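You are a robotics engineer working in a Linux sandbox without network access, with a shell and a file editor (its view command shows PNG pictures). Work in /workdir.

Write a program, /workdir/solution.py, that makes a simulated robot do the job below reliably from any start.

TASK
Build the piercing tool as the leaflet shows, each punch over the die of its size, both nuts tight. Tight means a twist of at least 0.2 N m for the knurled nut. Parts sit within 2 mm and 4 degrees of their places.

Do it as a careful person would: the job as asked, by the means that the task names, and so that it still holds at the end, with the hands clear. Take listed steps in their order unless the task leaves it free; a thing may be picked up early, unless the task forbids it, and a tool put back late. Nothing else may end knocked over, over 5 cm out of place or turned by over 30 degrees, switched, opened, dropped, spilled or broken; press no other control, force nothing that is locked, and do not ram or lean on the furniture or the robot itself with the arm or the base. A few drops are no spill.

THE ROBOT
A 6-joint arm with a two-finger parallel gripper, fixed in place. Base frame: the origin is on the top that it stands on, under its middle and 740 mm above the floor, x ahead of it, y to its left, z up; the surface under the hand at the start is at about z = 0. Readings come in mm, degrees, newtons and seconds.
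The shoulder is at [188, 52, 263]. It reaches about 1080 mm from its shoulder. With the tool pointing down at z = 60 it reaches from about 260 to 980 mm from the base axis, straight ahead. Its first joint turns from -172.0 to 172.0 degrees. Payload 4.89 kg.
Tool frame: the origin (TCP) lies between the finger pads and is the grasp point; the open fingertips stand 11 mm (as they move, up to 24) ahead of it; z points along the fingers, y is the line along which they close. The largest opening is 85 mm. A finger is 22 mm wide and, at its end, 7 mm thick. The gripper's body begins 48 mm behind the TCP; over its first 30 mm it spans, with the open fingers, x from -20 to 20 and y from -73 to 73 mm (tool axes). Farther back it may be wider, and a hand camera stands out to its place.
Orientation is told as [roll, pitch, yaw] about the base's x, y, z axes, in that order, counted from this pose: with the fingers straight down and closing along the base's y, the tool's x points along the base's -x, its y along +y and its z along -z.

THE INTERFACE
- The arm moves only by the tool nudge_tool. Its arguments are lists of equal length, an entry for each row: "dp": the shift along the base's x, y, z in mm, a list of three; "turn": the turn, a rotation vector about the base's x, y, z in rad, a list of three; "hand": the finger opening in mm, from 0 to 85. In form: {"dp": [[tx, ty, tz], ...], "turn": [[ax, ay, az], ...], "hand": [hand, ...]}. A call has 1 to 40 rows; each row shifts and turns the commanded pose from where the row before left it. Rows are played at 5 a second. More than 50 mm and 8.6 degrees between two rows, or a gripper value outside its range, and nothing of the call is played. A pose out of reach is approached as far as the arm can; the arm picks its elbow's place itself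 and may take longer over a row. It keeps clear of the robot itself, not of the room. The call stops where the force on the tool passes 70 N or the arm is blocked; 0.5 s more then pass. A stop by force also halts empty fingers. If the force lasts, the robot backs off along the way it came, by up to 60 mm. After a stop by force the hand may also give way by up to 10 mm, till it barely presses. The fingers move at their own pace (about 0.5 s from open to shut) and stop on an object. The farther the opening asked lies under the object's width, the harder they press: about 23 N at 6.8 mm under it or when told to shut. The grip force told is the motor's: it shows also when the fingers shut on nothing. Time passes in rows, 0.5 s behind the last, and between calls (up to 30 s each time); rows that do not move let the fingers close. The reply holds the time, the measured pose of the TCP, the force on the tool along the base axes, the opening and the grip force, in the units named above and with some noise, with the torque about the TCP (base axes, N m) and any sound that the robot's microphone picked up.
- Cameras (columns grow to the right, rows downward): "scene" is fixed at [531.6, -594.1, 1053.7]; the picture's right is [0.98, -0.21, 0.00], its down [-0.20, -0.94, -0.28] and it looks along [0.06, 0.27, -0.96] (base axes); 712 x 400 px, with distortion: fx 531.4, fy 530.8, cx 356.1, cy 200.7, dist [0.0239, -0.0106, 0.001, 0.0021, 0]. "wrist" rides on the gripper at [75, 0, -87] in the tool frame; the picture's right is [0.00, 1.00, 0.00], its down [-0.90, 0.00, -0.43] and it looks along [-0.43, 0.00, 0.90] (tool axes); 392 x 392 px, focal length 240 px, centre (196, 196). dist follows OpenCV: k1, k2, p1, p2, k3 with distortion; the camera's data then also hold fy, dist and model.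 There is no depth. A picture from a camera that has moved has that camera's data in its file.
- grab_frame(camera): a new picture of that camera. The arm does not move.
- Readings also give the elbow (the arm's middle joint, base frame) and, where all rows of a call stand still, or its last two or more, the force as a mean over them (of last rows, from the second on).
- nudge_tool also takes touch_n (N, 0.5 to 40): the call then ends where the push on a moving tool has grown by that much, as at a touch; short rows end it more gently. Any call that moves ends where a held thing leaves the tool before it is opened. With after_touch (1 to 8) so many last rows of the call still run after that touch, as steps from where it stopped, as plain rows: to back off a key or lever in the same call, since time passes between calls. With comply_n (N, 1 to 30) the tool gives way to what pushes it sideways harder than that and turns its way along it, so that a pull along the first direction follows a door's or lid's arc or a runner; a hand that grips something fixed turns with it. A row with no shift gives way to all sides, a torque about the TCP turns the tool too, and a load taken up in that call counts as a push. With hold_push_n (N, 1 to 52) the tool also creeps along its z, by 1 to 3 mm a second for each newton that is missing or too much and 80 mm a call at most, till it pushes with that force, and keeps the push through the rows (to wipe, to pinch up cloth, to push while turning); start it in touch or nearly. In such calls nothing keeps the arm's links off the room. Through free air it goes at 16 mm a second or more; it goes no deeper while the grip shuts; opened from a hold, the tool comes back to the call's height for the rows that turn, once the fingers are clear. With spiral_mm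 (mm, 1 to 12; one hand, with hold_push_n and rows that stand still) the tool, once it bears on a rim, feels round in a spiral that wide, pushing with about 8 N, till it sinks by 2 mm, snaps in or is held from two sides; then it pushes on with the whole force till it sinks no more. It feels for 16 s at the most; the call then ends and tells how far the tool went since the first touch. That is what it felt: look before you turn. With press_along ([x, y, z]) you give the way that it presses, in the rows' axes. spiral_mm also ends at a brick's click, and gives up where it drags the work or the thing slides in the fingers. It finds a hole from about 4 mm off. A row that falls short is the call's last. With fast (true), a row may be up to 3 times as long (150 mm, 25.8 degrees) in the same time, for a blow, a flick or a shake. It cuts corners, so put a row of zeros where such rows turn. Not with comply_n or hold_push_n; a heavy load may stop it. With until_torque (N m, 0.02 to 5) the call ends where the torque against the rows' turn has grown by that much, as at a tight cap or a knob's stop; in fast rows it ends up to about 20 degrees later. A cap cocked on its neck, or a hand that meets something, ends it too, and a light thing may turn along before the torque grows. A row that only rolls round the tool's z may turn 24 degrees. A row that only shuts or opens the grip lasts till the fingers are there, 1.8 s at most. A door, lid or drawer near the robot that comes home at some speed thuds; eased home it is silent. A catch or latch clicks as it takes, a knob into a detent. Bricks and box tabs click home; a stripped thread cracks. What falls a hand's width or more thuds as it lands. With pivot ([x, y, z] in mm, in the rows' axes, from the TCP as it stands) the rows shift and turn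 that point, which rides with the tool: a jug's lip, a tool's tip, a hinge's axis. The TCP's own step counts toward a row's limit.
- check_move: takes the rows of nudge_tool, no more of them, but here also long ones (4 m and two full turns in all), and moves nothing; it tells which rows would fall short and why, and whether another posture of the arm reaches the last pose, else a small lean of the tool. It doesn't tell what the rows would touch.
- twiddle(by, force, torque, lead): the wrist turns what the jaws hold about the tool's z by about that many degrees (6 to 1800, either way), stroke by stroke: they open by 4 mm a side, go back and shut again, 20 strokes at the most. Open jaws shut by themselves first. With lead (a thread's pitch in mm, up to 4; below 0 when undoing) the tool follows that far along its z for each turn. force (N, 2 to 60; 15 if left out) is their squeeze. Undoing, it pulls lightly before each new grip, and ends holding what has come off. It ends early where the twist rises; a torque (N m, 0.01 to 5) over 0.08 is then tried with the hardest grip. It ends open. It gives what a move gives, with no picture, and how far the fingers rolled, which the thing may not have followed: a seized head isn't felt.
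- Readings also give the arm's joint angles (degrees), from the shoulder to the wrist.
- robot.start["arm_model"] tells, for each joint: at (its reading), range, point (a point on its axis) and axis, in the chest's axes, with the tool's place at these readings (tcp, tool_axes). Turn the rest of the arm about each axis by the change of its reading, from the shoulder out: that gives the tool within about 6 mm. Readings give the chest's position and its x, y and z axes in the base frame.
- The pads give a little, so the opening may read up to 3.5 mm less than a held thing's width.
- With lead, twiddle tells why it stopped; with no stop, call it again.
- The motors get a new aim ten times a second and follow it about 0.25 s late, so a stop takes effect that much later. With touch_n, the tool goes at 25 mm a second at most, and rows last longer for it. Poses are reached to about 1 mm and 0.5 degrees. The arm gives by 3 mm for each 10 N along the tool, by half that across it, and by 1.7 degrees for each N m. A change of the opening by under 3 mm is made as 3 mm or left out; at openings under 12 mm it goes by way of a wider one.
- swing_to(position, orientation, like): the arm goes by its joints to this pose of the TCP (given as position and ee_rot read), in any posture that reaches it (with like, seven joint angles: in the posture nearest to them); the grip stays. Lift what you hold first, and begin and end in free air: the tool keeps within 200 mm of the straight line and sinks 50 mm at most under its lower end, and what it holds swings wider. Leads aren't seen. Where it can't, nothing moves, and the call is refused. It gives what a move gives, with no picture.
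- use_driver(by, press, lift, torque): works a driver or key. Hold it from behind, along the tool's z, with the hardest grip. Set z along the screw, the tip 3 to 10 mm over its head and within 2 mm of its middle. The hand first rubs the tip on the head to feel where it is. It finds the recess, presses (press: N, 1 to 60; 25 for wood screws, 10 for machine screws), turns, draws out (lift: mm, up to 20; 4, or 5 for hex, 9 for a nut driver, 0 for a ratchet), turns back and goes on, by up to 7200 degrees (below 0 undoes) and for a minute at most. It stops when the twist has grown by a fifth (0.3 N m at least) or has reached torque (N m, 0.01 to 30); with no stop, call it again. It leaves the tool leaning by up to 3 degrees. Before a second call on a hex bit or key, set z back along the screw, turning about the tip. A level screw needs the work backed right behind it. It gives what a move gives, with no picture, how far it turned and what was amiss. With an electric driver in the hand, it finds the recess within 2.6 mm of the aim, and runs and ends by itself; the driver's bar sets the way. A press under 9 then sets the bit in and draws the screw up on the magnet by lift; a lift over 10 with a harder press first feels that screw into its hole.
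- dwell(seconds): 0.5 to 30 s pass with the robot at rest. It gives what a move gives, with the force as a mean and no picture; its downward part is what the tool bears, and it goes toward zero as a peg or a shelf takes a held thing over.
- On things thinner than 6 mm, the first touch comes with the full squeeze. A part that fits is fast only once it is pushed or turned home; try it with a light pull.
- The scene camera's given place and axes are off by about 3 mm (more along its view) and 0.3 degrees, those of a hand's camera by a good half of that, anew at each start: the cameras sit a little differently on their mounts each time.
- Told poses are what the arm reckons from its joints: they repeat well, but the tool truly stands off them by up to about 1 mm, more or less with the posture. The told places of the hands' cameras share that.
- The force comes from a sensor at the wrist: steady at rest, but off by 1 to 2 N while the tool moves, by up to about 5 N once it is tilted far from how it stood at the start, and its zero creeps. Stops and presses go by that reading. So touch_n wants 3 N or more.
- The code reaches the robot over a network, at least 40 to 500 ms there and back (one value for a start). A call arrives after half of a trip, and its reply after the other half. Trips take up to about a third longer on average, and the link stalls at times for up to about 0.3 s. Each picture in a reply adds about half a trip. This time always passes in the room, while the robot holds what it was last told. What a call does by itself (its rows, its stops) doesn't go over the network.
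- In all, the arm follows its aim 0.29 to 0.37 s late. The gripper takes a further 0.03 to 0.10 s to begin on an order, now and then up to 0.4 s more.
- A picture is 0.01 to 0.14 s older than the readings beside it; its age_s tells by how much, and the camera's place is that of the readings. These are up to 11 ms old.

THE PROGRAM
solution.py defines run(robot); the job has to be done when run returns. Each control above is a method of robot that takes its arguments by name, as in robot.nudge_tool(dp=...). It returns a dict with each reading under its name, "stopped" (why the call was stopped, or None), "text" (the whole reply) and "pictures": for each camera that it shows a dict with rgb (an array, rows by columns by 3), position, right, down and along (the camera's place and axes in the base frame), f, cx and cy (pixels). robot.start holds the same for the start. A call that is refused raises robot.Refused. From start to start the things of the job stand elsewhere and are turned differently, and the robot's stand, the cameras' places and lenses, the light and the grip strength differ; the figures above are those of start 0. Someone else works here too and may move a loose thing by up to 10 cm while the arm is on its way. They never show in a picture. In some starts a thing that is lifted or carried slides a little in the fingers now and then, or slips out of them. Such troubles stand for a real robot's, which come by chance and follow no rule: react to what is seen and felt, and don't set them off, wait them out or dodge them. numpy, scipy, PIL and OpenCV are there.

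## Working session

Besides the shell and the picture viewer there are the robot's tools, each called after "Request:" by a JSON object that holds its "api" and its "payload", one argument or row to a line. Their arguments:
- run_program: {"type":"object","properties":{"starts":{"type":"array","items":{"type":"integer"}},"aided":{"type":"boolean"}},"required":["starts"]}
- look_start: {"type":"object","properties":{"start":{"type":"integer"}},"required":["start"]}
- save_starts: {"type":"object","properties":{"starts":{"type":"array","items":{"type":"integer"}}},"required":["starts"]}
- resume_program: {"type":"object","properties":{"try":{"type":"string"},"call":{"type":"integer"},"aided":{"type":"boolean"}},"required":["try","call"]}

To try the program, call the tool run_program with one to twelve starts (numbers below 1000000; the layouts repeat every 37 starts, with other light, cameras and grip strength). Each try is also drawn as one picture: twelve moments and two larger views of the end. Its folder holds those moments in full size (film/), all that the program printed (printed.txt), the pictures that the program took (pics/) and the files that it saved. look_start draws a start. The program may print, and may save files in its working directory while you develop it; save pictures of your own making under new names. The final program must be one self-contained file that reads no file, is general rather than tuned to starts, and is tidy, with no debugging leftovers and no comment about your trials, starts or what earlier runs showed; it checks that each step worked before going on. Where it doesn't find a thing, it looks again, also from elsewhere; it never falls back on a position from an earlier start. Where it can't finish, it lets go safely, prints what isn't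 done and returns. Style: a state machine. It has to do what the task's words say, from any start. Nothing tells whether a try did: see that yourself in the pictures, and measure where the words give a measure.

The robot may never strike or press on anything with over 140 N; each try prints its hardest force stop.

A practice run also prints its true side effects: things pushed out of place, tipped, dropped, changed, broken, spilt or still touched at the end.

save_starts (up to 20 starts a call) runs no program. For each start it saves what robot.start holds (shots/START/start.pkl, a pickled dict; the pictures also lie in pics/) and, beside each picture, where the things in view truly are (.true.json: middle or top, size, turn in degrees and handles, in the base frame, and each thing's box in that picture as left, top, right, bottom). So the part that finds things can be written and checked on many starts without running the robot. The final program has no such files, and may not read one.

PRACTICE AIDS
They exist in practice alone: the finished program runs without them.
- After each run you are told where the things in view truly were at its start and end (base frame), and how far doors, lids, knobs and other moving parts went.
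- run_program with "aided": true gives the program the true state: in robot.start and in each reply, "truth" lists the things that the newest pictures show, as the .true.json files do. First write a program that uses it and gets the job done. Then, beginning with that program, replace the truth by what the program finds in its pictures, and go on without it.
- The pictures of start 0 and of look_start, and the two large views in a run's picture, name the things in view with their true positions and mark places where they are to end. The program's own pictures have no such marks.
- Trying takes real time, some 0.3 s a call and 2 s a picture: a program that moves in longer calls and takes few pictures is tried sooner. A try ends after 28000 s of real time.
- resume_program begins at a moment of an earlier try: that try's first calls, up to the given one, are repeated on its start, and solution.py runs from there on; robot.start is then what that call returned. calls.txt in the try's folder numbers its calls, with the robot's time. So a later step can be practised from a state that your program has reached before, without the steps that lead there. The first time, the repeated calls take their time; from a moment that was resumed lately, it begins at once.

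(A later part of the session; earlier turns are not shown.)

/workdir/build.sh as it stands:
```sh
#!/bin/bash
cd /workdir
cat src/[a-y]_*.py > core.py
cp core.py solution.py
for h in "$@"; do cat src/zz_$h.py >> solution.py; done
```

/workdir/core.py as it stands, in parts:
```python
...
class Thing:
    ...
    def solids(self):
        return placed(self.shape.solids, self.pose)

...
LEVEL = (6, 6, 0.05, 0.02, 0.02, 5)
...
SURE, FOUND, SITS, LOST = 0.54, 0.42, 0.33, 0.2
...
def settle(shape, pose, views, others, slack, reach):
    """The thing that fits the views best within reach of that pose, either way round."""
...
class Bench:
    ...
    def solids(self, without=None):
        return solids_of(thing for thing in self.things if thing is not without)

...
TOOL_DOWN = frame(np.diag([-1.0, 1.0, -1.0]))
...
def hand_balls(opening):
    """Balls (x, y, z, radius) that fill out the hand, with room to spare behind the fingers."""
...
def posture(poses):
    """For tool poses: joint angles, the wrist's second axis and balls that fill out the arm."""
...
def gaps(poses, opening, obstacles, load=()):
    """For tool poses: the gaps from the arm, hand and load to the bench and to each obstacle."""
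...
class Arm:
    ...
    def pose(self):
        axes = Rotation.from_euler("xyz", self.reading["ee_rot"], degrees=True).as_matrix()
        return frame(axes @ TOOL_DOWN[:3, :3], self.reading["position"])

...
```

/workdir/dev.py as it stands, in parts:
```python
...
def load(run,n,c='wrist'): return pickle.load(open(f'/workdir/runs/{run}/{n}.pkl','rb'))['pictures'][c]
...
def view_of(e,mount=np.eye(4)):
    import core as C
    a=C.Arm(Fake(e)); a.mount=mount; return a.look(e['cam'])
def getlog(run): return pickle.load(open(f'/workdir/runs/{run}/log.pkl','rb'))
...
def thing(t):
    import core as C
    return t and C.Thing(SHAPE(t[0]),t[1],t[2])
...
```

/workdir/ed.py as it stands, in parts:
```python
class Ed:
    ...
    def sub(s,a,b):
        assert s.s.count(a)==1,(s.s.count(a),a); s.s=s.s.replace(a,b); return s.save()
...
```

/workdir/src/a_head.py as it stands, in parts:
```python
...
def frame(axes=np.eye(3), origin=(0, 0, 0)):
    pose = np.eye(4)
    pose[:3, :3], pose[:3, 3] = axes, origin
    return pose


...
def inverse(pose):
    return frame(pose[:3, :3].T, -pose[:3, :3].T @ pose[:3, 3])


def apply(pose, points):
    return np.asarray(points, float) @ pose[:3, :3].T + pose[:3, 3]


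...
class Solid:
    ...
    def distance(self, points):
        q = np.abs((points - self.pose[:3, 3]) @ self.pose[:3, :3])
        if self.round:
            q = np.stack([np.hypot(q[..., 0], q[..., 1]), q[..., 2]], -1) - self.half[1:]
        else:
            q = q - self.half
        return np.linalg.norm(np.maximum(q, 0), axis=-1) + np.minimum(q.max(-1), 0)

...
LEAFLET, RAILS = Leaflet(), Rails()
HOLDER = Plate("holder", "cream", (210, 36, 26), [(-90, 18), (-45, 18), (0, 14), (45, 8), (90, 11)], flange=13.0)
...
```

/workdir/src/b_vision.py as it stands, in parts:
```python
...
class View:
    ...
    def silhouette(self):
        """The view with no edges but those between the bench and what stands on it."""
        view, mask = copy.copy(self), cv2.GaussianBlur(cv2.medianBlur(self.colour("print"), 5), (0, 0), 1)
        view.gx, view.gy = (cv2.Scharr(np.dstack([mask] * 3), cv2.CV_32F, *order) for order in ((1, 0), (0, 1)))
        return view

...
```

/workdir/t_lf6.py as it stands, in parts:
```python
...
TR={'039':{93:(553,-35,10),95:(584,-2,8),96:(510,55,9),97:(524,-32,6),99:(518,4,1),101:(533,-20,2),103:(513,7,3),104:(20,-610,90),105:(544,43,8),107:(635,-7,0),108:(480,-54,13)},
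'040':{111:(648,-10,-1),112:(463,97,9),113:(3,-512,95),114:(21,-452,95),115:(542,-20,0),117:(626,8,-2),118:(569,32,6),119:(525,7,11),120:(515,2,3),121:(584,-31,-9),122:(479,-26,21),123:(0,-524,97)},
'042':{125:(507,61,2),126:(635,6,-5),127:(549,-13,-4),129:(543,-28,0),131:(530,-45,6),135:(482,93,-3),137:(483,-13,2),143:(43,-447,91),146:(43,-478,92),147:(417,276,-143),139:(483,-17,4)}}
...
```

```bash
cd /workdir && cat src/d_arm.py src/e_grips.py
```

```text
# ---------------------------------------------------------------- the robot's shape

SHOULDER = np.array([60.0, 0.0, 263.0])
UPPER_ARM, FOREARM, SIDE_STEP, WRIST, HAND = 425.0, 392.0, 134.0, 100.0, 242.0
JOINT_LOW = np.array([-165, -90, 12, -60, 25, -171])
JOINT_HIGH = np.array([165, 107, 161, 268, 155, 171])
TOOL_DOWN = frame(np.diag([-1.0, 1.0, -1.0]))
CAMERA = frame(np.array([(0, 1, 0), (-0.9032, 0, -0.4292), (-0.4292, 0, 0.9032)]).T, (75, 0, -87.5))
STAND = [Solid.box((-120, 160), (-210, 130), (68, 100)), Solid.rod(110, 0, 70),
         Solid.rod(78, 100, 335, x=SHOULDER[0]), Solid.rod(45, 100, 900, -85, -165)]
OPEN = 85.0
SQUEEZE = 28.0
FINGER_HALF = 11.0
TRAVEL_GAP = 66.0


def fingertip(opening):
    """How far the fingertips stand ahead of the TCP."""
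    return float(np.sqrt(57.5 ** 2 - (opening / 2 - 5.7) ** 2) - 33.0)


def hand_solids(opening):
    """The fingers and the palm, in the tool frame."""
    tip, y = fingertip(opening), opening / 2
    solids = [Solid.box((-20, 20), (-26, 26), (-75, -48))]
    for side in (-1, 1):
        solids += [Solid.box((-11, 11), (side * y, side * (y + 7)), (tip - 38, tip)),
                   Solid.box((-8, 8), (side * (y + 6), side * (y + 13)), (tip - 38, tip - 5))]
        for a, b, half in (((y + 9, tip - 42), (13, -77), 20), ((y + 9, tip - 42), (y + 26, tip - 49), 14),
                           ((y + 26, tip - 49), (62, -90), 14)):
            a, b = np.array([0, side * a[0], a[1]]), np.array([0, side * b[0], b[1]])
            solids.append(Solid(moved(swing(UP, b - a), (a + b) / 2), (half, 7, np.linalg.norm(b - a) / 2 + 6)))
    return solids


def hand_balls(opening):
    """Balls (x, y, z, radius) that fill out the hand, with room to spare behind the fingers."""
    tip, y = fingertip(opening), opening / 2
    balls = [(0, 0, z, 46) for z in range(-125, -280, -30)]
    balls += [(82, 0, -98, 26), (56, 0, -114, 14), (0, 0, -96, 44)]
    balls += [(-42, v, z, 20) for v in (-8, 8) for z in (-90, -108)]
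    balls += [(x, v, -60, 14) for x in (-9, 9) for v in (-14, 0, 14)]
    for side in (-1, 1):
        balls += [(x, side * (y + out), tip - back, 0) for x in (-11, -5.5, 0, 5.5, 11)
                  for out, back in ((0, 0), (3.5, 0), (7.5, 0), (7.5, 8), (7.5, 16), (7.5, 26), (0, 12))]
        balls += [(x, side * (y + 7), tip - back, 6) for x in (-3, 3) for back in (13, 22, 31)]
        for t in np.linspace(0, 1, 4):
            for (v0, z0), (v1, z1), x in (((y + 9, tip - 42), (13, -77), 13), ((y + 26, tip - 49), (62, -90), 7)):
                balls += [(s * x, side * (v0 + t * (v1 - v0)), z0 + t * (z1 - z0), 10) for s in (-1, 1)]
    return np.array(balls, float)


def posture(poses):
    """For tool poses: joint angles, the wrist's second axis and balls that fill out the arm."""
    poses = np.reshape(poses, (-1, 4, 4))
    x, z = poses[:, :3, 0], poses[:, :3, 2]
    centre = poses[:, :3, 3] - HAND * z - SHOULDER
    base = (np.arctan2(centre[:, 1], centre[:, 0])
            - np.arcsin(np.minimum(SIDE_STEP / np.hypot(centre[:, 0], centre[:, 1]), 1)))
    out = np.c_[np.cos(base), np.sin(base), np.zeros(len(base))]
    side = np.cross(UP, out)
    axis = unit(np.cross(z, side))
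    wrist = centre - WRIST * axis
    far, high = (wrist * out).sum(1), wrist[:, 2]
    bend = np.arccos(np.clip((far ** 2 + high ** 2 - UPPER_ARM ** 2 - FOREARM ** 2)
                             / (2 * UPPER_ARM * FOREARM), -1, 1))
    lean = np.arctan2(far, high) - np.arctan2(FOREARM * np.sin(bend), UPPER_ARM + FOREARM * np.cos(bend))
    pitch = lean + bend + np.arctan2(axis[:, 2], (axis * out).sum(1))
    roll = np.arctan2((np.cross(x, axis) * z).sum(1), -(x * axis).sum(1))
    joints = np.degrees(np.c_[base, lean, bend, pitch, np.arccos((z * side).sum(1)), roll])
    elbow = UPPER_ARM * (np.sin(lean)[:, None] * out + np.cos(lean)[:, None] * UP)
    end = wrist - SIDE_STEP * side
    links = [(wrist - 15 * axis, centre, 4, 45), (end - 13 * side, wrist, 5, 45),
             (elbow + 7 * side, end + 7 * side, 12, 44), (elbow + 27 * side, elbow + 147 * side, 4, 60),
             (138 * side, 138 * side + 0.15 * elbow, 3, 56), (138 * side + 0.85 * elbow, 138 * side + elbow, 3, 56),
             (138 * side + 0.2 * elbow, 138 * side + 0.8 * elbow, 15, 38)]
    balls = [np.c_[SHOULDER + a + t * (b - a), np.full(len(base), radius)]
             for a, b, count, radius in links for t in np.linspace(0, 1, count)]
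    return joints, axis, np.stack(balls, 1)


def in_reach(poses):
    joints = posture(poses)[0]
    return ((joints > JOINT_LOW) & (joints < JOINT_HIGH)).all(1)


def gaps(poses, opening, obstacles, load=()):
    """For tool poses: the gaps from the arm, hand and load to the bench and to each obstacle."""
    poses = np.reshape(poses, (-1, 4, 4))
    solids = [*obstacles, *STAND]
    table = np.full((len(poses), len(solids) + 1), -np.inf)
    able = in_reach(poses)
    if not able.any():
        return table
    poses = poses[able]
    hand = np.vstack([hand_balls(opening), *load])
    points = np.einsum("nij,kj->nki", poses[:, :3, :3], hand[:, :3]) + poses[:, None, :3, 3]
    arm = posture(poses)[2]
    least = np.full((len(poses), len(solids) + 1), 40.0)
    for where, radius, among in ((points, hand[:, 3], solids), (arm[..., :3], arm[0, :, 3], obstacles)):
        least[:, -1] = np.minimum(least[:, -1], (where[..., 2] - radius).min(1))
        low, high = (where - radius[:, None]).min(1) - 40, (where + radius[:, None]).max(1) + 40
        for k, solid in enumerate(among):
            hull = solid.hull()
            near = ((hull.min(0) < high) & (hull.max(0) > low)).all(1)
            least[near, k] = np.minimum(least[near, k], (solid.distance(where[near]) - radius).min(1))
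    table[able] = least
    return table


def room(poses, opening, obstacles, load=()):
    return gaps(poses, opening, obstacles, load).min(1)


def underside(pose, opening, load=()):
    """The height of the lowest point of the hand and its load."""
    balls = np.vstack([hand_balls(opening), *load])
    return float((apply(pose, balls[:, :3])[:, 2] - balls[:, 3]).min())


def straight(a, b, step=45.0):
    """Poses along a straight line from a to b, without a."""
    rotation = Rotation.from_matrix(b[:3, :3] @ a[:3, :3].T).as_rotvec()
    count = int(np.ceil(max(apart(a, b) / step, np.degrees(np.linalg.norm(rotation)) / 8, 1e-6)))
    return [frame(cv2.Rodrigues(t * rotation)[0] @ a[:3, :3], (1 - t) * a[:3, 3] + t * b[:3, 3])
            for t in np.arange(1, count + 1) / count]


def around(a, b):
    """Poses from a to b, without a, that pass round the base and keep the wrist off its stops."""
    ends = []
    for pose in (a, b):
        x, y, z = pose[:3, 3] - SHOULDER
        bearing = np.degrees(np.arctan2(y, x))
        ends.append(np.r_[bearing, np.hypot(x, y), z, posture(pose)[0][0, 5],
                          turn("z", -bearing)[:3, :3] @ pose[:3, 2]])
    poses = []
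    for t in np.linspace(0, 1, 61):
        bearing, far, z, roll, *way = (1 - t) * ends[0] + t * ends[1]
        pose = moved(turn("z", bearing) @ shift(far, 0, z) @ swing(-UP, way) @ TOOL_DOWN, SHOULDER)
        poses.append(pose @ turn("z", roll - posture(pose)[0][0, 5]))
    kept = [a]
    for pose, after in zip(poses[1:], poses[2:]):
        if len(straight(kept[-1], after)) > 1:
            kept += straight(kept[-1], pose)
    return kept[1:] + straight(kept[-1], b)


def raised(pose, height, opening, obstacles, load=(), slant=0.0):
    """The pose lifted to that height, as close to that outward slant as the arm's reach and the obstacles allow."""
    out = unit((pose[:3, 3] - SHOULDER) * (1, 1, 0))
    rise = max(height - pose[2, 3], 0)
    need = np.clip(room(pose, opening, obstacles, load)[0] - 1, -40, 8)
    slants = sorted((0, -0.3, 0.3, -0.6, 0.6, -1, 1, -1.5, 2), key=lambda other: abs(other - slant))
    options = [moved(pose, rise * (UP + other * out)) for other in slants]
    for option in options:
        if room(straight(pose, option, 25), opening, obstacles, load).min() >= need:
            return option
    return options[int(in_reach(options).argmax())]


def way_out(pose, opening, obstacles, load=()):
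    """The poses that lead sideways from under whatever bars the way up; mostly there are none."""
    need = np.clip(room(pose, opening, obstacles, load)[0] - 1, -40, 8)
    steps = [apply(turn("z", way), (far, 0, 0)) for far in (25, 50, 80) for way in range(0, 360, 45)]
    for step in [np.zeros(3), *steps]:
        aside = moved(pose, step)
        top = raised(aside, pose[2, 3] + 100, opening, obstacles, load)
        if room(straight(pose, aside, 10) + straight(aside, top, 15), opening, obstacles, load).min() >= need:
            return straight(pose, aside, 15) if step.any() else []
    return []


def route(start, goal, opening, obstacles, load, slant):
    """The poses of the lowest clear way up, across and down, else of the widest; None if there is none."""
    def gap(leg):
        return room(leg, opening, obstacles, load).min()

    leave, arrive = np.minimum(room([start, goal], opening, obstacles, load) - 1, 8)
    low = max(pose[2, 3] + TRAVEL_GAP - underside(pose, opening, load) for pose in (start, goal))
    widest, way = 1.0, None
    for height in low + np.array([0, 25, 50, 80, 120, 170, 230, 300]):
        a, b = (raised(pose, height, opening, obstacles, load, slant) for pose in (start, goal))
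        up, across, down = straight(start, a, 30), around(a, b), straight(b, goal, 30)
        width = gap([a, *across])
        if width > widest + 1 and gap(up) >= leave and gap(down) >= max(arrive, 0):
            widest = width
            way = (up if apart(start, a) > 1 else []) + across + (down if apart(b, goal) > 1 else [])
        if widest > 16:
            break
    return way


def vantages(target, distance, roll):
    """Tool poses that show the target amid the hand camera's clear field, best first."""
    x, y, _ = target - SHOULDER
    towards = shift(*target) @ turn("z", np.degrees(np.arctan2(y, x)))
    behind = TOOL_DOWN @ shift(z=-distance) @ turn("x", -14) @ inverse(CAMERA)
    ways = [(lean, spin) for lean in (0, 12, -12, 24, -24, 36, -36, 48) for spin in ALL_ROUND]
    poses = np.array([towards @ turn("y", -lean) @ turn("z", spin) @ behind for lean, spin in ways])
    cost = np.abs(np.array(ways)[:, 0]) / 12 + np.abs(posture(poses)[0][:, 5] - roll) / 40
    return poses[np.argsort(cost)]


# ---------------------------------------------------------------- moving

class Setback(Exception):
    """A step did not work out; the job decides what to try next."""


class Arm:
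    """The robot's controls, in terms of poses."""

    def __init__(self, robot):
        self.robot, self.reading = robot, robot.start
        self.hand = OPEN
        self.mount = np.eye(4)

    @property
    def pose(self):
        axes = Rotation.from_euler("xyz", self.reading["ee_rot"], degrees=True).as_matrix()
        return frame(axes @ TOOL_DOWN[:3, :3], self.reading["position"])

    @property
    def opening(self):
        return self.reading["opening"]

    @property
    def roll(self):
        return self.reading["joint angles"][-1]

    def rows(self, poses):
        """The shifts and turns that lead from here through the poses."""
        steps = list(zip([self.pose, *poses], poses))
        return ([(b[:3, 3] - a[:3, 3]).tolist() for a, b in steps],
                [Rotation.from_matrix(b[:3, :3] @ a[:3, :3].T).as_rotvec().tolist() for a, b in steps])

    def play(self, shifts, turns=None, rest=0, **options):
        """Play rows and then so many still ones; tell why the robot stopped, if it did."""
        still = [[0.0, 0.0, 0.0]]
        turns = still * len(shifts) if turns is None else turns
        shifts = [[float(v) for v in row] for row in shifts] + still * rest
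        turns = [[float(v) for v in row] for row in turns] + still * rest
        for first in range(0, len(shifts), 40):
            some = slice(first, first + 40)
            self.reading = self.robot.nudge_tool(
                dp=shifts[some], turn=turns[some], hand=[float(self.hand)] * len(shifts[some]), **options)
            if self.reading["stopped"]:
                return self.reading["stopped"]
        return None

    def follow(self, poses, rest=1, **options):
        return self.play(*self.rows(poses), rest=rest, **options)

    def can_follow(self, poses):
        poses = poses[::-(len(poses) // 40 + 1)][::-1]
        shifts, turns = self.rows(poses)
        answer = self.robot.check_move(dp=shifts, turn=turns, hand=[float(self.hand)] * len(shifts))
        return "would fall short" not in answer["text"]

    def travel(self, goals, obstacles, load=(), beyond=None):
        """Go to the first goal with a clear way to it and a pose in reach beyond; tell which, or None."""
        opening = max(self.hand, self.opening)
        out = way_out(self.pose, opening, obstacles, load)
        for index, goal in enumerate(goals):
            for slant in (0, 1, 2):
                path = route([self.pose, *out][-1], goal, opening, obstacles, load, slant)
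                if path is None:
                    break
                if self.can_follow(out + path + ([] if beyond is None else [beyond[index]])):
                    self.go(out + path)
                    return index
        return None

    def go(self, path, **options):
        stopped = self.follow(path, **options)
        if not stopped and 1.5 < apart(self.pose, path[-1]) < 15:
            stopped = self.follow(straight(self.pose, path[-1]), **options)
        if stopped or apart(self.pose, path[-1]) > 4:
            raise Setback(stopped or "the arm fell short")

    def set_hand(self, opening, rest=3):
        self.hand = float(np.clip(opening, 0, OPEN))
        return self.play([], rest=rest)

    def twiddle(self, degrees, lead, torque):
        """Turn what is between the fingers; tell how far they rolled, and the twist that they came up against."""
        self.reading = self.robot.twiddle(by=float(degrees), force=SQUEEZE, lead=lead, torque=torque)
        self.hand, stopped = self.opening, self.reading["stopped"] or ""
        short_of = re.search(r"at about ([\d.]+) N m", stopped)
        if stopped and not short_of and "torque" not in stopped:
            raise Setback(stopped)
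        return self.reading["fingers rolled"], float(short_of[1]) if short_of else torque if stopped else 0.0

    def look(self, camera="wrist"):
        picture = self.robot.grab_frame(camera=camera)["pictures"][camera]
        hand = placed(hand_solids(self.opening), self.pose)
        if camera == "wrist":
            return View({**picture, "position": (self.pose @ CAMERA)[:3, 3]}, hand, self.mount)
        balls = np.vstack([posture(self.pose)[2][0], *(
            np.r_[apply(self.pose, ball[:3]), ball[3]] for ball in hand_balls(self.opening) if ball[3] > 15)])
        return View(picture, hand + STAND + [Solid.rod(r, z - r, z + r, x, y) for x, y, z, r in balls])


# ---------------------------------------------------------------- grips

LEANS = (0, 10, -10, 20, -20, 30, -30, 38, -38, 45, -45, 55, -55, 90, -90)
WIDE, NARROW = 14.0, 8.0
DRAW = 30.0
EASY_REACH = 770.0


@dataclass
class Grip:
    """Where the tool takes a part, how that then lies in its frame, and whether it can be seated so."""

    tool: np.ndarray
    held: np.ndarray
    opening: float
    direct: bool
    cost: float


def grip_frame(width, hold, lean=0, depth=np.inf):
    """The leaning tool in the frame of a part of that width.

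    The fingers' lowest corner is at the hold, and their leading one at most the depth past the axis.
    """
    corner = FINGER_HALF * (np.cos(np.radians(lean)) + abs(np.sin(np.radians(lean))))
    return (shift(np.sign(lean) * max(corner - depth, 0), 0, hold + corner) @ turn("y", lean) @ TOOL_DOWN
            @ shift(z=FINGER_HALF - fingertip(width)))


def purchase(shape, tool):
    """How many mm of a round part the pads bear on, for a tool pose in its frame."""
    heights = np.arange(shape.neck, shape.height - min(shape.chamfer, 1), 0.25)
    x, _, z = apply(inverse(tool), heights[:, None] * UP).T
    return 0.25 * np.sum((np.abs(x) < FINGER_HALF) & (np.abs(z - fingertip(shape.width) + 18) < 18))


def grip_frames(part, lean):
    """The tool poses in a part's frame that give a firm hold with that lean, and what speaks against them."""
    shape = part.shape
    if isinstance(shape, Plate):
        return [(spin @ grip_frame(shape.width, hold, lean), rank)
                for rank, hold in enumerate(shape.holds) for spin in spun(np.eye(4), (0, 180))]
    way, holds = (shape.flipped, (1.5,)) if part.pose[2, 2] < -0.7 else (np.eye(4), shape.holds)
    depths = (np.inf, shape.radius - 1.3) if lean else (np.inf,)
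    frames = [(way @ grip_frame(shape.width, hold, lean, depth), rank + 2 * shallow)
              for rank, hold in enumerate(holds) for shallow, depth in enumerate(depths)]
    return [(tool, cost + max(7 - purchase(shape, tool), 0)) for tool, cost in frames if purchase(shape, tool) > 3]


def rests(held):
    """The poses in which a held part may be set down: upright, lying or, failing these, as it hangs."""
    shape = held.shape
    hanging = Thing(shape, TOOL_DOWN @ held.pose)
    poses = list(shape.rests) if held.score > LOST else []
    poses += [moved(hanging.pose, -np.r_[hanging.middle[:2], hanging.floor])]
    drops = [max(1.5 - underside(pose @ inverse(held.pose), shape.width + NARROW), 0) for pose in poses]
    return [moved(pose, drop * UP) for pose, drop in zip(poses, drops) if drop < 4 or pose is poses[-1]]


def load_of(thing):
    """Points (as balls without radius) that fill out a thing."""
    grids = [apply(solid.pose, np.stack(np.meshgrid(
        *(np.linspace(-half, half, int(half / 8) + 2) for half in solid.half)), -1).reshape(-1, 3))
        for solid in thing.solids]
    return [np.c_[grid, np.zeros(len(grid))] for grid in grids]


def drawbacks(poses, opening, obstacles, roll=None, least=0.8):
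    """What speaks against tool poses that are reached from above; infinite where they lack the least gap."""
    poses = np.reshape(poses, (-1, 4, 4))
    cost = np.zeros(len(poses))
    for rise in (0, 0.4 * DRAW, DRAW):
        fits = np.isfinite(cost)
        table = gaps(shift(z=rise) @ poses[fits], opening, obstacles)
        cost[fits] += np.where(table.min(1) > least, (np.maximum(7 - table, 0) ** 2).sum(1) / 15, np.inf)
    joints = posture(poses)[0]
    margin = np.minimum(joints - JOINT_LOW, JOINT_HIGH - joints).min(1)
    return cost + 4 * ramp(-margin, -18, 0) + (0 if roll is None else np.abs(joints[:, 5] - roll) / 150)


def placings(held, places, obstacles, roll=None, least=-1.2):
    """Those of the places where a held thing can be put, with their costs, best first."""
    tools = [place @ inverse(held.pose) for place in places]
    costs = drawbacks(tools, held.shape.width + NARROW, obstacles, roll, least)
    return [(places[k], costs[k]) for k in np.argsort(costs) if np.isfinite(costs[k])]


def onward_cost(part, held, place, obstacles):
    """Whether a part held so can be seated, and the cost of that or of first setting it down better."""
    ways = placings(held, place @ held.shape.twins, obstacles, least=0.8)
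    if ways:
        return True, ways[0][1]
    stands, *lies = (underside(rest @ inverse(held.pose), held.shape.width) > 1 for rest in held.shape.rests)
    up = part.pose[2, 2]
    return False, 25 if stands else 35 if any(lies) and up < -0.4 else 50 if up < 0.7 else np.inf


def grips(part, place, obstacles, roll, leans=LEANS):
    """The ways to take a part that is to go to that place, best first."""
    shape, found = part.shape, []
    spins = part.pose[None]
    if isinstance(shape, Turned):
        spins = part.pose @ shape.twins
        spins = spins[(np.abs(spins[:, 2, 1]) < 0.14) & ((spins[:, 2, 2] > -0.7) | (shape.neck > 0))]
    for lean in leans:
        if sum(grip.direct and grip.cost < abs(lean) / 8 + 3 for grip in found) >= 2:
            break
        for tool, cost in grip_frames(part, lean):
            wide, narrow = (drawbacks(spins @ tool, shape.width + gap, obstacles + part.solids, roll)
                            for gap in (WIDE, NARROW))
            costs = np.minimum(wide, narrow + 1) + abs(lean) / 8 + cost
            if np.isfinite(costs).any():
                direct, onward = onward_cost(part, Thing(shape, inverse(tool)), place, obstacles)
                openings = shape.width + np.where(wide < narrow + 1, WIDE, NARROW)
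                found += [Grip(spins[k] @ tool, inverse(tool), openings[k], direct, costs[k] + onward)
                          for k in np.flatnonzero(np.isfinite(costs + onward))]
    return sorted(found, key=lambda grip: grip.cost)


def bare_spots(spots, shape, obstacles, hand):
    """The few spots that leave most room round a part and are easy to reach, best first."""
    free = np.min([solid.distance(spots + 10 * UP) for solid in obstacles + STAND], 0)
    far = np.linalg.norm((spots - SHOULDER)[:, :2], axis=1)
    merit = (np.minimum(free, 70 + shape.width) - 0.3 * np.maximum(np.maximum(far - EASY_REACH, 430 - far), 0)
             - 0.02 * np.linalg.norm(spots - hand[:3, 3], axis=1))
    chosen = []
    while len(chosen) < 5:
        chosen.append(spots[merit.argmax()])
        merit -= 25 * ramp(-np.linalg.norm(spots - chosen[-1], axis=1), -90, -30)
    return chosen


def layings(held, spots, seat, obstacles, roll):
    """Places for a held part on these spots, best first; if it has to lie, then so that a leaning hand can take it."""
    def cost(way):
        onward = grips(Thing(held.shape, way[0]), seat, obstacles, roll, (45, -45))
        return way[1] + (onward[0].cost if onward else 100)

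    places = []
    for rest in rests(held):
        ways = [placings(held, spun(shift(*spot), ALL_ROUND[::2]) @ rest, obstacles, roll, 0.8) for spot in spots]
        if rest[2, 2] < 0.7 and not places:
            places += [place for place, _ in sorted(sum(ways, []), key=cost)[:10]]
        else:
            places += [place for some in ways for place, _ in some[:2]]
    return places


def by_ends(part):
    """Whether a part lies on its side and is short enough to be pinched by its ends."""
    return abs(part.pose[2, 2]) < 0.8 and isinstance(part.shape, Turned) and part.shape.height < 60


def escapes(part, obstacles, towards):
    """The shifts that slide a part into the open, best first; a long round one has to go along its axis."""
    rim = np.vstack([solid.hull() for solid in part.solids])
    points = np.vstack([rim, *((rim + np.roll(rim, k, 0)) / 2 for k in range(1, 8))])
    points[:, 2] = part.middle[2]
    solids = [solid for solid in [*obstacles, *STAND] if solid.hull()[:, 2].max() > part.floor + 3]

    def merit(step):
        way, far = np.linspace(0, 1, 9), np.linalg.norm(step)
        free = np.array([min(solid.distance(points + t * step).min() for solid in solids) for t in way])
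        rubbing = min(free[0], 3) - (free + 0.05 * far * way).min()
        beyond = np.linalg.norm((part.middle + step - SHOULDER)[:2]) - EASY_REACH
        return (min(free[-1], 30) - 3 * max(rubbing, 0) - 0.3 * max(beyond, 0)
                - 0.1 * far + 0.04 * step @ unit(towards - part.middle))

    rolls = abs(part.pose[2, 2]) < 0.5 and not by_ends(part)
    ahead, ways = (unit(part.pose[:3, 2] * (1, 1, 0)), (0, 180)) if rolls else (np.eye(3)[0], ALL_ROUND)
    steps = [apply(turn("z", way), far * ahead) for way in ways for far in (30, 55, 80, 110, 140)]
    return sorted(steps, key=merit, reverse=True)


def drags(part, opening, step, obstacles, roll):
    """Tool poses that make that step with the fingertips on top of a part, or at its ends; best first."""
    top = part.middle[2] + part.shape.height / 2 if part.pose[2, 2] > 0.9 else part.ceiling
    spins, hands = ALL_ROUND, [grip_frame(opening, top)]
    if by_ends(part):
        spins, hands = (90, 270), [grip_frame(part.shape.height, part.floor + 1, lean) for lean in LEANS[:11]]
    axis = turn("z", np.degrees(np.arctan2(part.pose[1, 2], part.pose[0, 2])))
    spins = spun(shift(*part.middle[:2]) @ axis, spins)
    ways = [(offset, hand) for offset in (0, 4, -4, 7, -7) for hand in hands]
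    tools = np.vstack([spins @ shift(offset) @ hand for offset, hand in ways])
    costs = np.repeat([abs(offset) + angle(hand[:3, 2], -UP) / 8 for offset, hand in ways], len(spins))
    for share in np.linspace(0, 1, int(np.linalg.norm(step) / 35) + 2):
        fits = np.isfinite(costs)
        costs[fits] += drawbacks(shift(*share * step) @ tools[fits], opening, obstacles, roll)
    return [tools[k] for k in np.argsort(costs) if np.isfinite(costs[k])]


def hover(tool, opening, height, obstacles):
    """The pose over a grip from which the hand, clear of that height, looks at the part."""
    rise = max(TRAVEL_GAP, height + 22) - underside(tool, opening)
    return raised(moved(tool, np.clip(rise, 0, DRAW) * UP), tool[2, 3] + rise, opening, obstacles)
```

```bash
cd /workdir && cat > tmp/e1.py <<'EOF'
from ed import Ed
e=Ed('f_job')
e.sub("""        for shape in (HOLDER, RAILS):
            bench.fixtures += filter""","""        leaflet = settle(LEAFLET, bench.fixtures[0].pose, [view.silhouette() for view in self.views], (), LEVEL, 12)
        bench.fixtures = [leaflet if leaflet.score > SURE else bench.fixtures[0]]
        for shape in (HOLDER, RAILS):
            bench.fixtures += filter""")
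EOF
cat ed.py; ./py tmp/e1.py; ./build.sh dev; cat src/zz_dev.py
cat > t_lf8.py <<'EOF'
from dev import *; import core as C, sys, glob
from scipy.spatial.transform import Rotation
from t_lf6 import TR, err
np.set_printoptions(precision=1,suppress=True,linewidth=200)
runs=[os.path.basename(d) for b in sys.argv[1:] for d in sorted(glob.glob(f'runs/{b}_start*')) if os.path.exists(d+'/log.pkl')]
for r in runs:
    L=getlog(r); lf=thing(L[-1]['fixtures'][0]); m=L[-1]['mount']
    V2=[view_of(e,m).silhouette() for e in L if e['tag'] in('calibrate','survey')]
    c=C.settle(C.LEAFLET,lf.pose,V2,(),C.LEVEL,12)
    M=pickle.load(open(f'runs/{r}/moves.pkl','rb'))
    P=np.array([C.frame(Rotation.from_euler('xyz',x['ee_rot'],degrees=True).as_matrix()@C.TOOL_DOWN[:3,:3],x['position']) for x in M if 'ee_rot' in x])
    g0=C.gaps(P,30,lf.solids)[:,0]; g1=C.gaps(P,30,c.solids)[:,0]
    ok=np.isfinite(g0)
    d=C.inverse(lf.pose)@c.pose
    print(r,int(r.split('start')[1])%37,'shift',d[:2,3],round(np.degrees(np.arctan2(d[1,0],d[0,0])),1),'score',round(c.score,2),'min gap old/new',g0[ok].min().round(1),g1[ok].min().round(1),flush=True)
EOF
./py t_lf8.py 039 040 042
```

```text
class Ed:
    def __init__(s,f): s.f='/workdir/src/'+f+'.py'; s.s=open(s.f).read()
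    def sub(s,a,b):
        assert s.s.count(a)==1,(s.s.count(a),a); s.s=s.s.replace(a,b); return s.save()
    def between(s,a,b,new):
        i=s.s.index(a); j=s.s.index(b,i); s.s=s.s[:i]+new+s.s[j:]; return s.save()
    def save(s): open(s.f,'w').write(s.s); return s


import pickle, time, sys, traceback
np.set_printoptions(precision=1, suppress=True, linewidth=200)
class Tap:
    def __init__(s, robot):
        s.r = robot; s.start = robot.start; s.Refused = robot.Refused; s.last = robot.start; s.log = []; s.tag = ''; s.n = 0; s.f = open('trace.txt', 'w'); s.job = None; s.moves = []; s.seen = []
    def say(s, *a):
        print(*a, file=s.f, flush=True)
    def __getattr__(s, name):
        def call(**k):
            s.n += 1
            o = getattr(s.r, name)(**k)
            if name == 'grab_frame':
                j = s.job; T = lambda t: t and (t.shape.name, t.pose.copy(), t.score)
                s.log.append(dict(n=s.n, tag=s.tag, cam=k['camera'], pic=o['pictures'][k['camera']], truth=o.get('truth'), mount=j.arm.mount.copy(),
                    state={a: b for a, b in s.last.items() if a not in ('pictures', 'text', 'truth')}, held=T(j.held), place=j.place, part=T(j.part),
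                    mistaken=list(j.bench.mistaken), loose=[T(t) for t in j.bench.loose], built=[T(t) for t in j.bench.built], fixtures=[T(t) for t in j.bench.fixtures]))
            elif name != 'check_move':
                s.last = o
                s.moves.append(dict(n=s.n, tag=s.tag, name=name, args=k, **{a: b for a, b in o.items() if a not in ('pictures', 'truth')}))
                extra = {a: b for a, b in k.items() if a not in ('dp', 'turn', 'hand')}
                heard = [l for l in o['text'].split('\n') if l.startswith('heard')]
                st = (o['stopped'] or '').replace('the force on the tool changed by as much as was asked', 'touch').split('; the commanded')[0]
                if o['stopped'] or (extra and s.tag != 'pick') or heard:
                    s.say(f"      #{s.n} {name[:5]} {list(extra.values())} pos {o['position']} F {o['ft_force']} o {o['opening']} g {o['grip_force']} {o.get('fingers rolled', '')} | {st[:110]} {heard or ''}")
            elif 'would fall short' in o['text']: s.say('      check', o['text'][:140].replace('\n', ' '))
            return o
        return call

def true_of(tap, thing, pose):
    T = [t for t in (tap.log[-1]['truth'] or []) if t['name'] == thing.shape.name]
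    if not T: return ''
    h = STUD_TOP if thing.shape is PUNCH_PLATE else thing.shape.height
    mid = apply(pose, (0, 0, h / 2))
    t = min(T, key=lambda t: np.linalg.norm(mid - t['centre']))
    return f"err {mid - t['centre']} tilt {angle(pose[:3, 2], UP):.1f}/{t['tilt']}"

_located = located; SEEN = []
def located(*a):
    SEEN.append(_located(*a)); return SEEN[-1]

STATES = 'find_bolster find_leaflet calibrate survey next_part approach sight search drag pick stage aim insert release check run_down tighten square recover finish give_up'.split()
def wrap(name):
    f = getattr(Job, name)
    def g(self):
        tap = self.arm.robot; tap.tag = name; n0 = tap.n; before = self.held; del SEEN[:]
        seen = lambda: ' '.join(f"[{t.shape.name.split()[-1]} {t.score:.2f} {t.pose[:3, 3]}]" for t in SEEN)
        try:
            nxt = f(self)
        except Exception as e:
            tap.say(f"  !! {name} #{n0}-{tap.n} t={tap.last['clock']}: {str(e)[:80]} {seen()}" + ('' if isinstance(e, Setback) else 'EXC ' + traceback.format_exc())); raise
        info = ''
        if name == 'next_part': tap.say(f"== {len(self.bench.built)} {self.seat.shape.name if len(self.bench.built) <= 16 else ''} #{tap.n} t={tap.last['clock']}"); return nxt
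        if name == 'find_leaflet': info = [(t.pose[:2, 3], round(t.score, 2)) for t in self.bench.fixtures]
        if name == 'calibrate': info = (self.bolster.pose[:3, 3], self.arm.mount[:3, 3])
        if name == 'survey': info = ([round(t.score, 2) for t in self.bench.fixtures], len(self.bench.loose), ' '.join(f'{t.score:.2f}' for t in self.bench.loose))
        if name == 'search': info = '-' if not self.bench.candidates(self.seat.shape) else [(t.middle, round(t.score, 2), true_of(tap, t, t.pose)) for t in self.bench.candidates(self.seat.shape)]
        if name == 'sight': info = f"{self.part.pose[:3, 3]} {self.part.score:.2f} {true_of(tap, self.part, self.part.pose)} lean {angle(self.grip.tool[:3, 2], -UP):.0f} cost {self.grip.cost:.1f}"
        if name == 'aim' and self.held and tap.log[-1]['n'] > n0:
            d = inverse(before.pose) @ self.held.pose
            info = f"held {self.held.score:.2f} d {self.held.pose[:3, 3] - before.pose[:3, 3]} {angle(d[:3, 2], UP):.1f} {true_of(tap, self.held, self.arm.pose @ self.held.pose)} | {seen()}"
        if name == 'square': info = [(t['name'][:7], t['centre'], t['yaw']) for t in (tap.log[-1]['truth'] or []) if t['name'] in ('punch plate', 'guide pillar')], [(t.pose[:2, 3], round(np.degrees(np.arctan2(t.pose[1, 0], t.pose[0, 0])), 1)) for t in self.bench.built if t.shape in (BOLSTER, PUNCH_PLATE)]
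        if name == 'insert': info = f"short {self.carried.pose[2, 3] - self.place[2, 3]:.1f}"
        if name in ('check', 'tighten', 'run_down'): info = f"{seen()} {true_of(tap, SEEN[0], SEEN[0].pose)}"
        if info or name not in ('approach', 'pick', 'release'): tap.say(f"  {name} #{n0}-{tap.n}", info)
        return nxt
    g.__name__ = name; setattr(Job, name, g)
for _n in STATES:
    if hasattr(Job, _n): wrap(_n)

def run(robot):
    t0 = time.time(); tap = Tap(robot); tap.job = Job(tap)
    try: tap.job.run()
    except Exception: traceback.print_exc(); tap.say(traceback.format_exc())
    tap.say('real', round(time.time() - t0), 'cpu', round(time.process_time()), 'sim', tap.last['clock'])
    pickle.dump(tap.log, open('log.pkl', 'wb')); pickle.dump(tap.moves, open('moves.pkl', 'wb'))
039_start101 27 shift [-0.2 -1. ] 0.0 score 0.82 min gap old/new 19.4 19.5
039_start103 29 shift [-3.  -8.7] -0.2 score 0.8 min gap old/new 32.0 30.1
039_start104 30 shift [-1.6  0.5] -0.2 score 0.78 min gap old/new 10.1 10.0
039_start105 31 shift [1.4 0.7] -0.5 score 0.83 min gap old/new 10.4 12.7
039_start107 33 shift [ 0.4 -0.8] 0.2 score 0.94 min gap old/new 16.6 15.9
039_start108 34 shift [ 5.3 -8.1] 1.5 score 0.79 min gap old/new 12.5 11.2
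039_start93 19 shift [ 6.5 -1.3] -0.7 score 0.62 min gap old/new 13.7 18.2
039_start95 21 shift [ 0.6 -1.6] 0.2 score 0.77 min gap old/new 31.9 30.7
039_start96 22 shift [-2.9 -0.3] -0.3 score 0.84 min gap old/new 2.9 2.6
039_start97 23 shift [1.9 1.3] 0.1 score 0.68 min gap old/new 4.0 5.0
039_start99 25 shift [-1.6  2.3] -0.1 score 0.81 min gap old/new 8.3 8.9
040_start111 0 shift [ 0.7 -0. ] 0.1 score 0.92 min gap old/new 11.0 11.0
040_start112 1 shift [15.6 -5. ] -0.0 score 0.9 min gap old/new 5.9 13.6
040_start113 2 shift [ 0.1 -0.5] -0.0 score 0.94 min gap old/new 13.7 13.4
040_start114 3 shift [-1.9  0.8] 0.0 score 0.8 min gap old/new 15.6 14.0
040_start115 4 shift [-2.1 -0.6] -0.2 score 0.87 min gap old/new 26.0 25.3
040_start117 6 shift [0.6 0.4] 0.0 score 0.94 min gap old/new 38.7 39.1
040_start118 7 shift [0.  0.7] -0.1 score 0.92 min gap old/new 35.3 36.0
040_start119 8 shift [-0.8 -3.1] -0.0 score 0.89 min gap old/new 4.2 4.5
040_start120 9 shift [0.6 0.4] -0.0 score 0.82 min gap old/new 6.8 7.4
040_start121 10 shift [-0.1 -1.9] -0.2 score 0.71 min gap old/new 4.5 6.5
040_start122 11 shift [  1.9 -11.3] 2.5 score 0.86 min gap old/new 10.2 1.8
040_start123 12 shift [-2.5  0.5] -0.0 score 0.93 min gap old/new 15.2 15.2
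042_start125 14 shift [-0.5 -1. ] -0.1 score 0.91 min gap old/new 26.4 26.0
042_start126 15 shift [-1.1 -0.4] 0.2 score 0.9 min gap old/new 21.5 21.2
042_start127 16 shift [-2.3  0.8] 0.1 score 0.73 min gap old/new 1.9 1.4
042_start129 18 shift [ 2.  -0.5] 0.1 score 0.82 min gap old/new 17.4 17.3
042_start131 20 shift [-1.4 -2.7] -0.3 score 0.76 min gap old/new 7.0 7.3
042_start135 24 shift [0.1 0.6] -0.1 score 0.92 min gap old/new 23.7 24.0
042_start137 26 shift [ 8.2 -9.9] 1.5 score 0.91 min gap old/new 2.3 -9.2
042_start139 28 shift [ 18.  -14.3] 2.0 score 0.94 min gap old/new -1.7 -12.0
042_start143 32 shift [-1.8 -0.4] -0.1 score 0.77 min gap old/new 13.2 12.9
042_start146 35 shift [-1.1 -0.5] 0.0 score 0.89 min gap old/new 5.5 5.9
042_start147 36 shift [0.9 0.5] -0.1 score 0.94 min gap old/new 12.3 12.6
```

```bash
cd /workdir && cat > t_lf9.py <<'EOF'
from dev import *; import core as C, sys, glob
from scipy.spatial.transform import Rotation
np.set_printoptions(precision=1,suppress=True,linewidth=200)
for r in sys.argv[1:]:
    L=getlog(r); lf=thing(L[-1]['fixtures'][0]); m=L[-1]['mount']
    V2=[view_of(e,m).silhouette() for e in L if e['tag'] in('calibrate','survey')]
    c=C.settle(C.LEAFLET,lf.pose,V2,(),C.LEVEL,12)
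    M=[x for x in pickle.load(open(f'runs/{r}/moves.pkl','rb')) if 'ee_rot' in x]
    P=np.array([C.frame(Rotation.from_euler('xyz',x['ee_rot'],degrees=True).as_matrix()@C.TOOL_DOWN[:3,:3],x['position']) for x in M])
    g1=C.gaps(P,30,c.solids)[:,0]
    print(r,c.pose[:3,3],np.degrees(np.arctan2(c.pose[1,0],c.pose[0,0])))
    for k in np.flatnonzero(np.isfinite(g1)&(g1<1)):
        arm=C.posture(P[k])[2][0]; d=c.solids[0].distance(arm[:,:3])-arm[:,3]
        hb=C.hand_balls(M[k]['opening']); dh=c.solids[0].distance(C.apply(P[k],hb[:,:3]))-hb[:,3]
        j=d.argmin()
        print('  ',M[k]['n'],M[k]['tag'],g1[k].round(1),'arm',d.min().round(1),j,arm[j,3],C.apply(C.inverse(c.pose@C.LEAFLET.board),arm[j,:3]),'hand',dh.min().round(1),hb[dh.argmin()],M[k]['ft_force'],M[k]['stopped'] and M[k]['stopped'][:30])
EOF
./py t_lf9.py 042_start137 042_start139; ls runs/042_start137; cat runs/042_start137/printed.txt | head -30; ls runs | tail -40
```

```text
042_start137 [ 478.5 -119.8    0. ] 4.848471147948759
   444 stage -9.2 arm -9.2 0 45.0 [-127.4   44.7   35.8] hand 38.1 [ -7. -62. -90.  10.] [3.0, -1.2, 0.1] stopped in row 20: the force o
   445 stage -9.2 arm -9.2 0 45.0 [-127.4   44.7   35.8] hand 38.1 [ -7. -62. -90.  10.] [2.8, -0.5, -0.8] None
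042_start139 [ 502.1 -116.8    0. ] 6.312009949366655
   156 drag -1.9 arm 49.5 0 45.0 [  4.2 273.1  94.5] hand 5.0 [ 82.   0. -98.  26.] [0.5, 0.3, 0.3] None
   157 drag -1.7 arm 46.0 0 45.0 [  4.3 266.5  91. ] hand 1.5 [ 82.   0. -98.  26.] [0.5, 0.8, 0.7] stopped in row 10: the force o
   158 drag -2.7 arm 39.6 0 45.0 [-45.6 268.3  84.6] hand 0.6 [ 82.   0. -98.  26.] [7.8, -0.6, 17.7] None
   185 drag -1.1 arm 46.6 0 45.0 [ 66.4 275.4  91.6] hand -1.3 [-11.    7.5  24.2   0. ] [0.5, -0.4, 1.9] None
   186 drag -2.0 arm 45.7 0 45.0 [ 66.4 273.7  90.7] hand -1.9 [-11.   -7.5  24.2   0. ] [0.0, 0.2, 0.2] stopped in row 4: the force on
   204 drag -3.4 arm 43.6 0 45.0 [-43.2 277.3  88.6] hand 7.2 [11.  -7.5 24.2  0. ] [0.1, 0.6, 0.3] None
   205 drag -7.7 arm 39.2 0 45.0 [-43.2 269.8  84.2] hand 2.8 [11.  -7.5 24.2  0. ] [0.7, 0.5, 0.6] stopped in row 10: the force o
   206 drag -6.7 arm 42.7 0 45.0 [-15.6 267.8  87.7] hand 3.9 [11.  -7.5 24.2  0. ] [-7.8, -0.3, 19.2] None
   232 drag -0.7 arm 36.9 0 45.0 [-228.9  338.7   67.9] hand 11.6 [  7.  -26.  -24.8  10. ] [0.5, 0.2, 0.3] None
   233 drag -11.5 arm 13.8 0 45.0 [-230.   314.    52.6] hand -2.6 [  7.  -26.  -24.8  10. ] [-0.4, 0.6, -0.1] stopped in row 1: the force on
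   234 recover -11.3 arm 13.7 0 45.0 [-230.1  314.2   52.4] hand -2.5 [  7.  -26.  -24.8  10. ] [-0.2, 0.6, -0.3] None
   235 recover -1.3 arm 35.2 0 45.0 [-230.2  338.5   65.6] hand 11.1 [  7.  -26.  -24.8  10. ] [0.4, 0.3, -0.5] None
   238 search -2.9 arm 90.8 25 56.0 [-317.1  347.4  -90.7] hand -2.9 [-42.  -8. -90.  20.] [0.9, 0.2, 0.7] None
   240 recover -3.0 arm 90.8 25 56.0 [-317.1  347.4  -90.7] hand -3.0 [-42.  -8. -90.  20.] [0.8, 0.3, 0.5] None
   241 recover -3.0 arm 90.8 25 56.0 [-317.1  347.4  -90.7] hand -3.0 [-42.  -8. -90.  20.] [0.5, 0.3, 0.5] None
   252 drag -2.0 arm 8.9 0 45.0 [-208.6  301.9   53.6] hand -1.6 [-5.5  7.5 24.2  0. ] [0.1, 0.7, 0.0] stopped in row 2: the force on
   253 recover -1.8 arm 8.7 0 45.0 [-208.6  302.2   53.5] hand -1.9 [-5.5  7.5 24.2  0. ] [0.0, 0.5, -0.5] None
   273 drag -1.7 arm 10.4 0 45.0 [-184.7  295.8   55.4] hand -1.7 [-3.  -7.  11.2  6. ] [1.3, -1.3, 2.4] None
   274 drag -3.8 arm 8.7 0 45.0 [-185.   291.8   53.7] hand -3.8 [-3.  -7.  11.2  6. ] [0.2, 0.3, -0.3] stopped in row 6: the force on
   275 drag -12.0 arm 3.7 0 45.0 [-159.9  273.1   48.7] hand -12.0 [-42.  -8. -90.  20.] [-9.8, -1.4, 18.1] None
   276 drag -1.7 arm 15.1 0 45.0 [-160.2  293.7   60.1] hand -1.3 [-3.  -7.  11.2  6. ] [0.3, 0.2, -0.7] None
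   277 drag -1.9 arm 18.0 0 45.0 [-161.7  298.9   62.9] hand -1.9 [-11.   -7.5  16.2   0. ] [0.1, 0.5, -0.8] None
   284 drag -4.0 arm 47.5 0 45.0 [-16.4 274.7  92.5] hand 8.6 [ -7.   26.  -24.8  10. ] [0.3, 0.6, 0.5] None
   285 drag -7.9 arm 43.7 0 45.0 [-16.3 267.8  88.7] hand 4.7 [ -7.   26.  -24.8  10. ] [0.3, 0.4, 1.4] stopped in row 10: the force o
   286 drag -6.7 arm 46.5 0 45.0 [ 11.  265.9  91.5] hand 5.9 [ -7.   26.  -24.8  10. ] [-7.9, 0.6, 18.3] None
calls.txt
film
film.png
log.pkl
moves.pkl
pics
printed.txt
solution.py
trace.txt
aim: the held thing left the tool (test)
check: the medium die bush is not in its seat
sight: the die plate is not as it was
pick: stopped in row 1: the held thing left the tool; the commanded pose is now the measured one
aim: the held thing left the tool (test)
aim: stopped in row 1: the held thing left the tool; the commanded pose is now the measured one
pick: stopped in row 1: the held thing left the tool; the commanded pose is now the measured one
aim: the held thing left the tool (test)
The piercing tool is built and both nuts are tight.
037_start89
037_start90
037_start91
037_start92
038_start79
039_start101
039_start103
039_start104
039_start105
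039_start107
039_start108
039_start93
039_start95
039_start96
039_start97
039_start99
040_start111
040_start112
040_start113
040_start114
040_start115
040_start117
040_start118
040_start119
040_start120
040_start121
040_start122
040_start123
041_start122
042_start125
042_start126
042_start127
042_start129
042_start131
042_start135
042_start137
042_start139
042_start143
042_start146
042_start147
```

```bash
cd /workdir && ./py t_lf8.py 038; cat t_l5.py; tail -15 runs/038_start79/printed.txt
```

```text
from dev import *
from core import *
np.set_printoptions(precision=2,suppress=True,linewidth=200)
L={e['n']:e for e in getlog('014_start20')}
ims=[]
for ch in (0.3,0.6):
  for neck in (42.5,43,44,45):
    sh=Turned('x','steel',[(6,0,neck),(9,neck,53)],(46,),chamfer=ch)
    sc=[]
    for n in (331,336,339,345,350):
        a,v,b,h=unpack(L[n])
        P=shift(769.5,-358.7,0)@turn('z',-186+0)@sh.lying
        G=best(settle(sh,shift(769.5,-358.7,0)@turn("z",y)@sh.lying,[v],(),LEVEL,3) for y in range(0,360,5))
        sc.append(G.score)
        if ch==0.6 and neck==43: ims.append(crop(draw(v,[(sh,G.pose)],6),6,v.project(G.middle),40))
    print(ch,neck,np.array(sc),np.mean(sc).round(3))
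sheet(ims,3)
```

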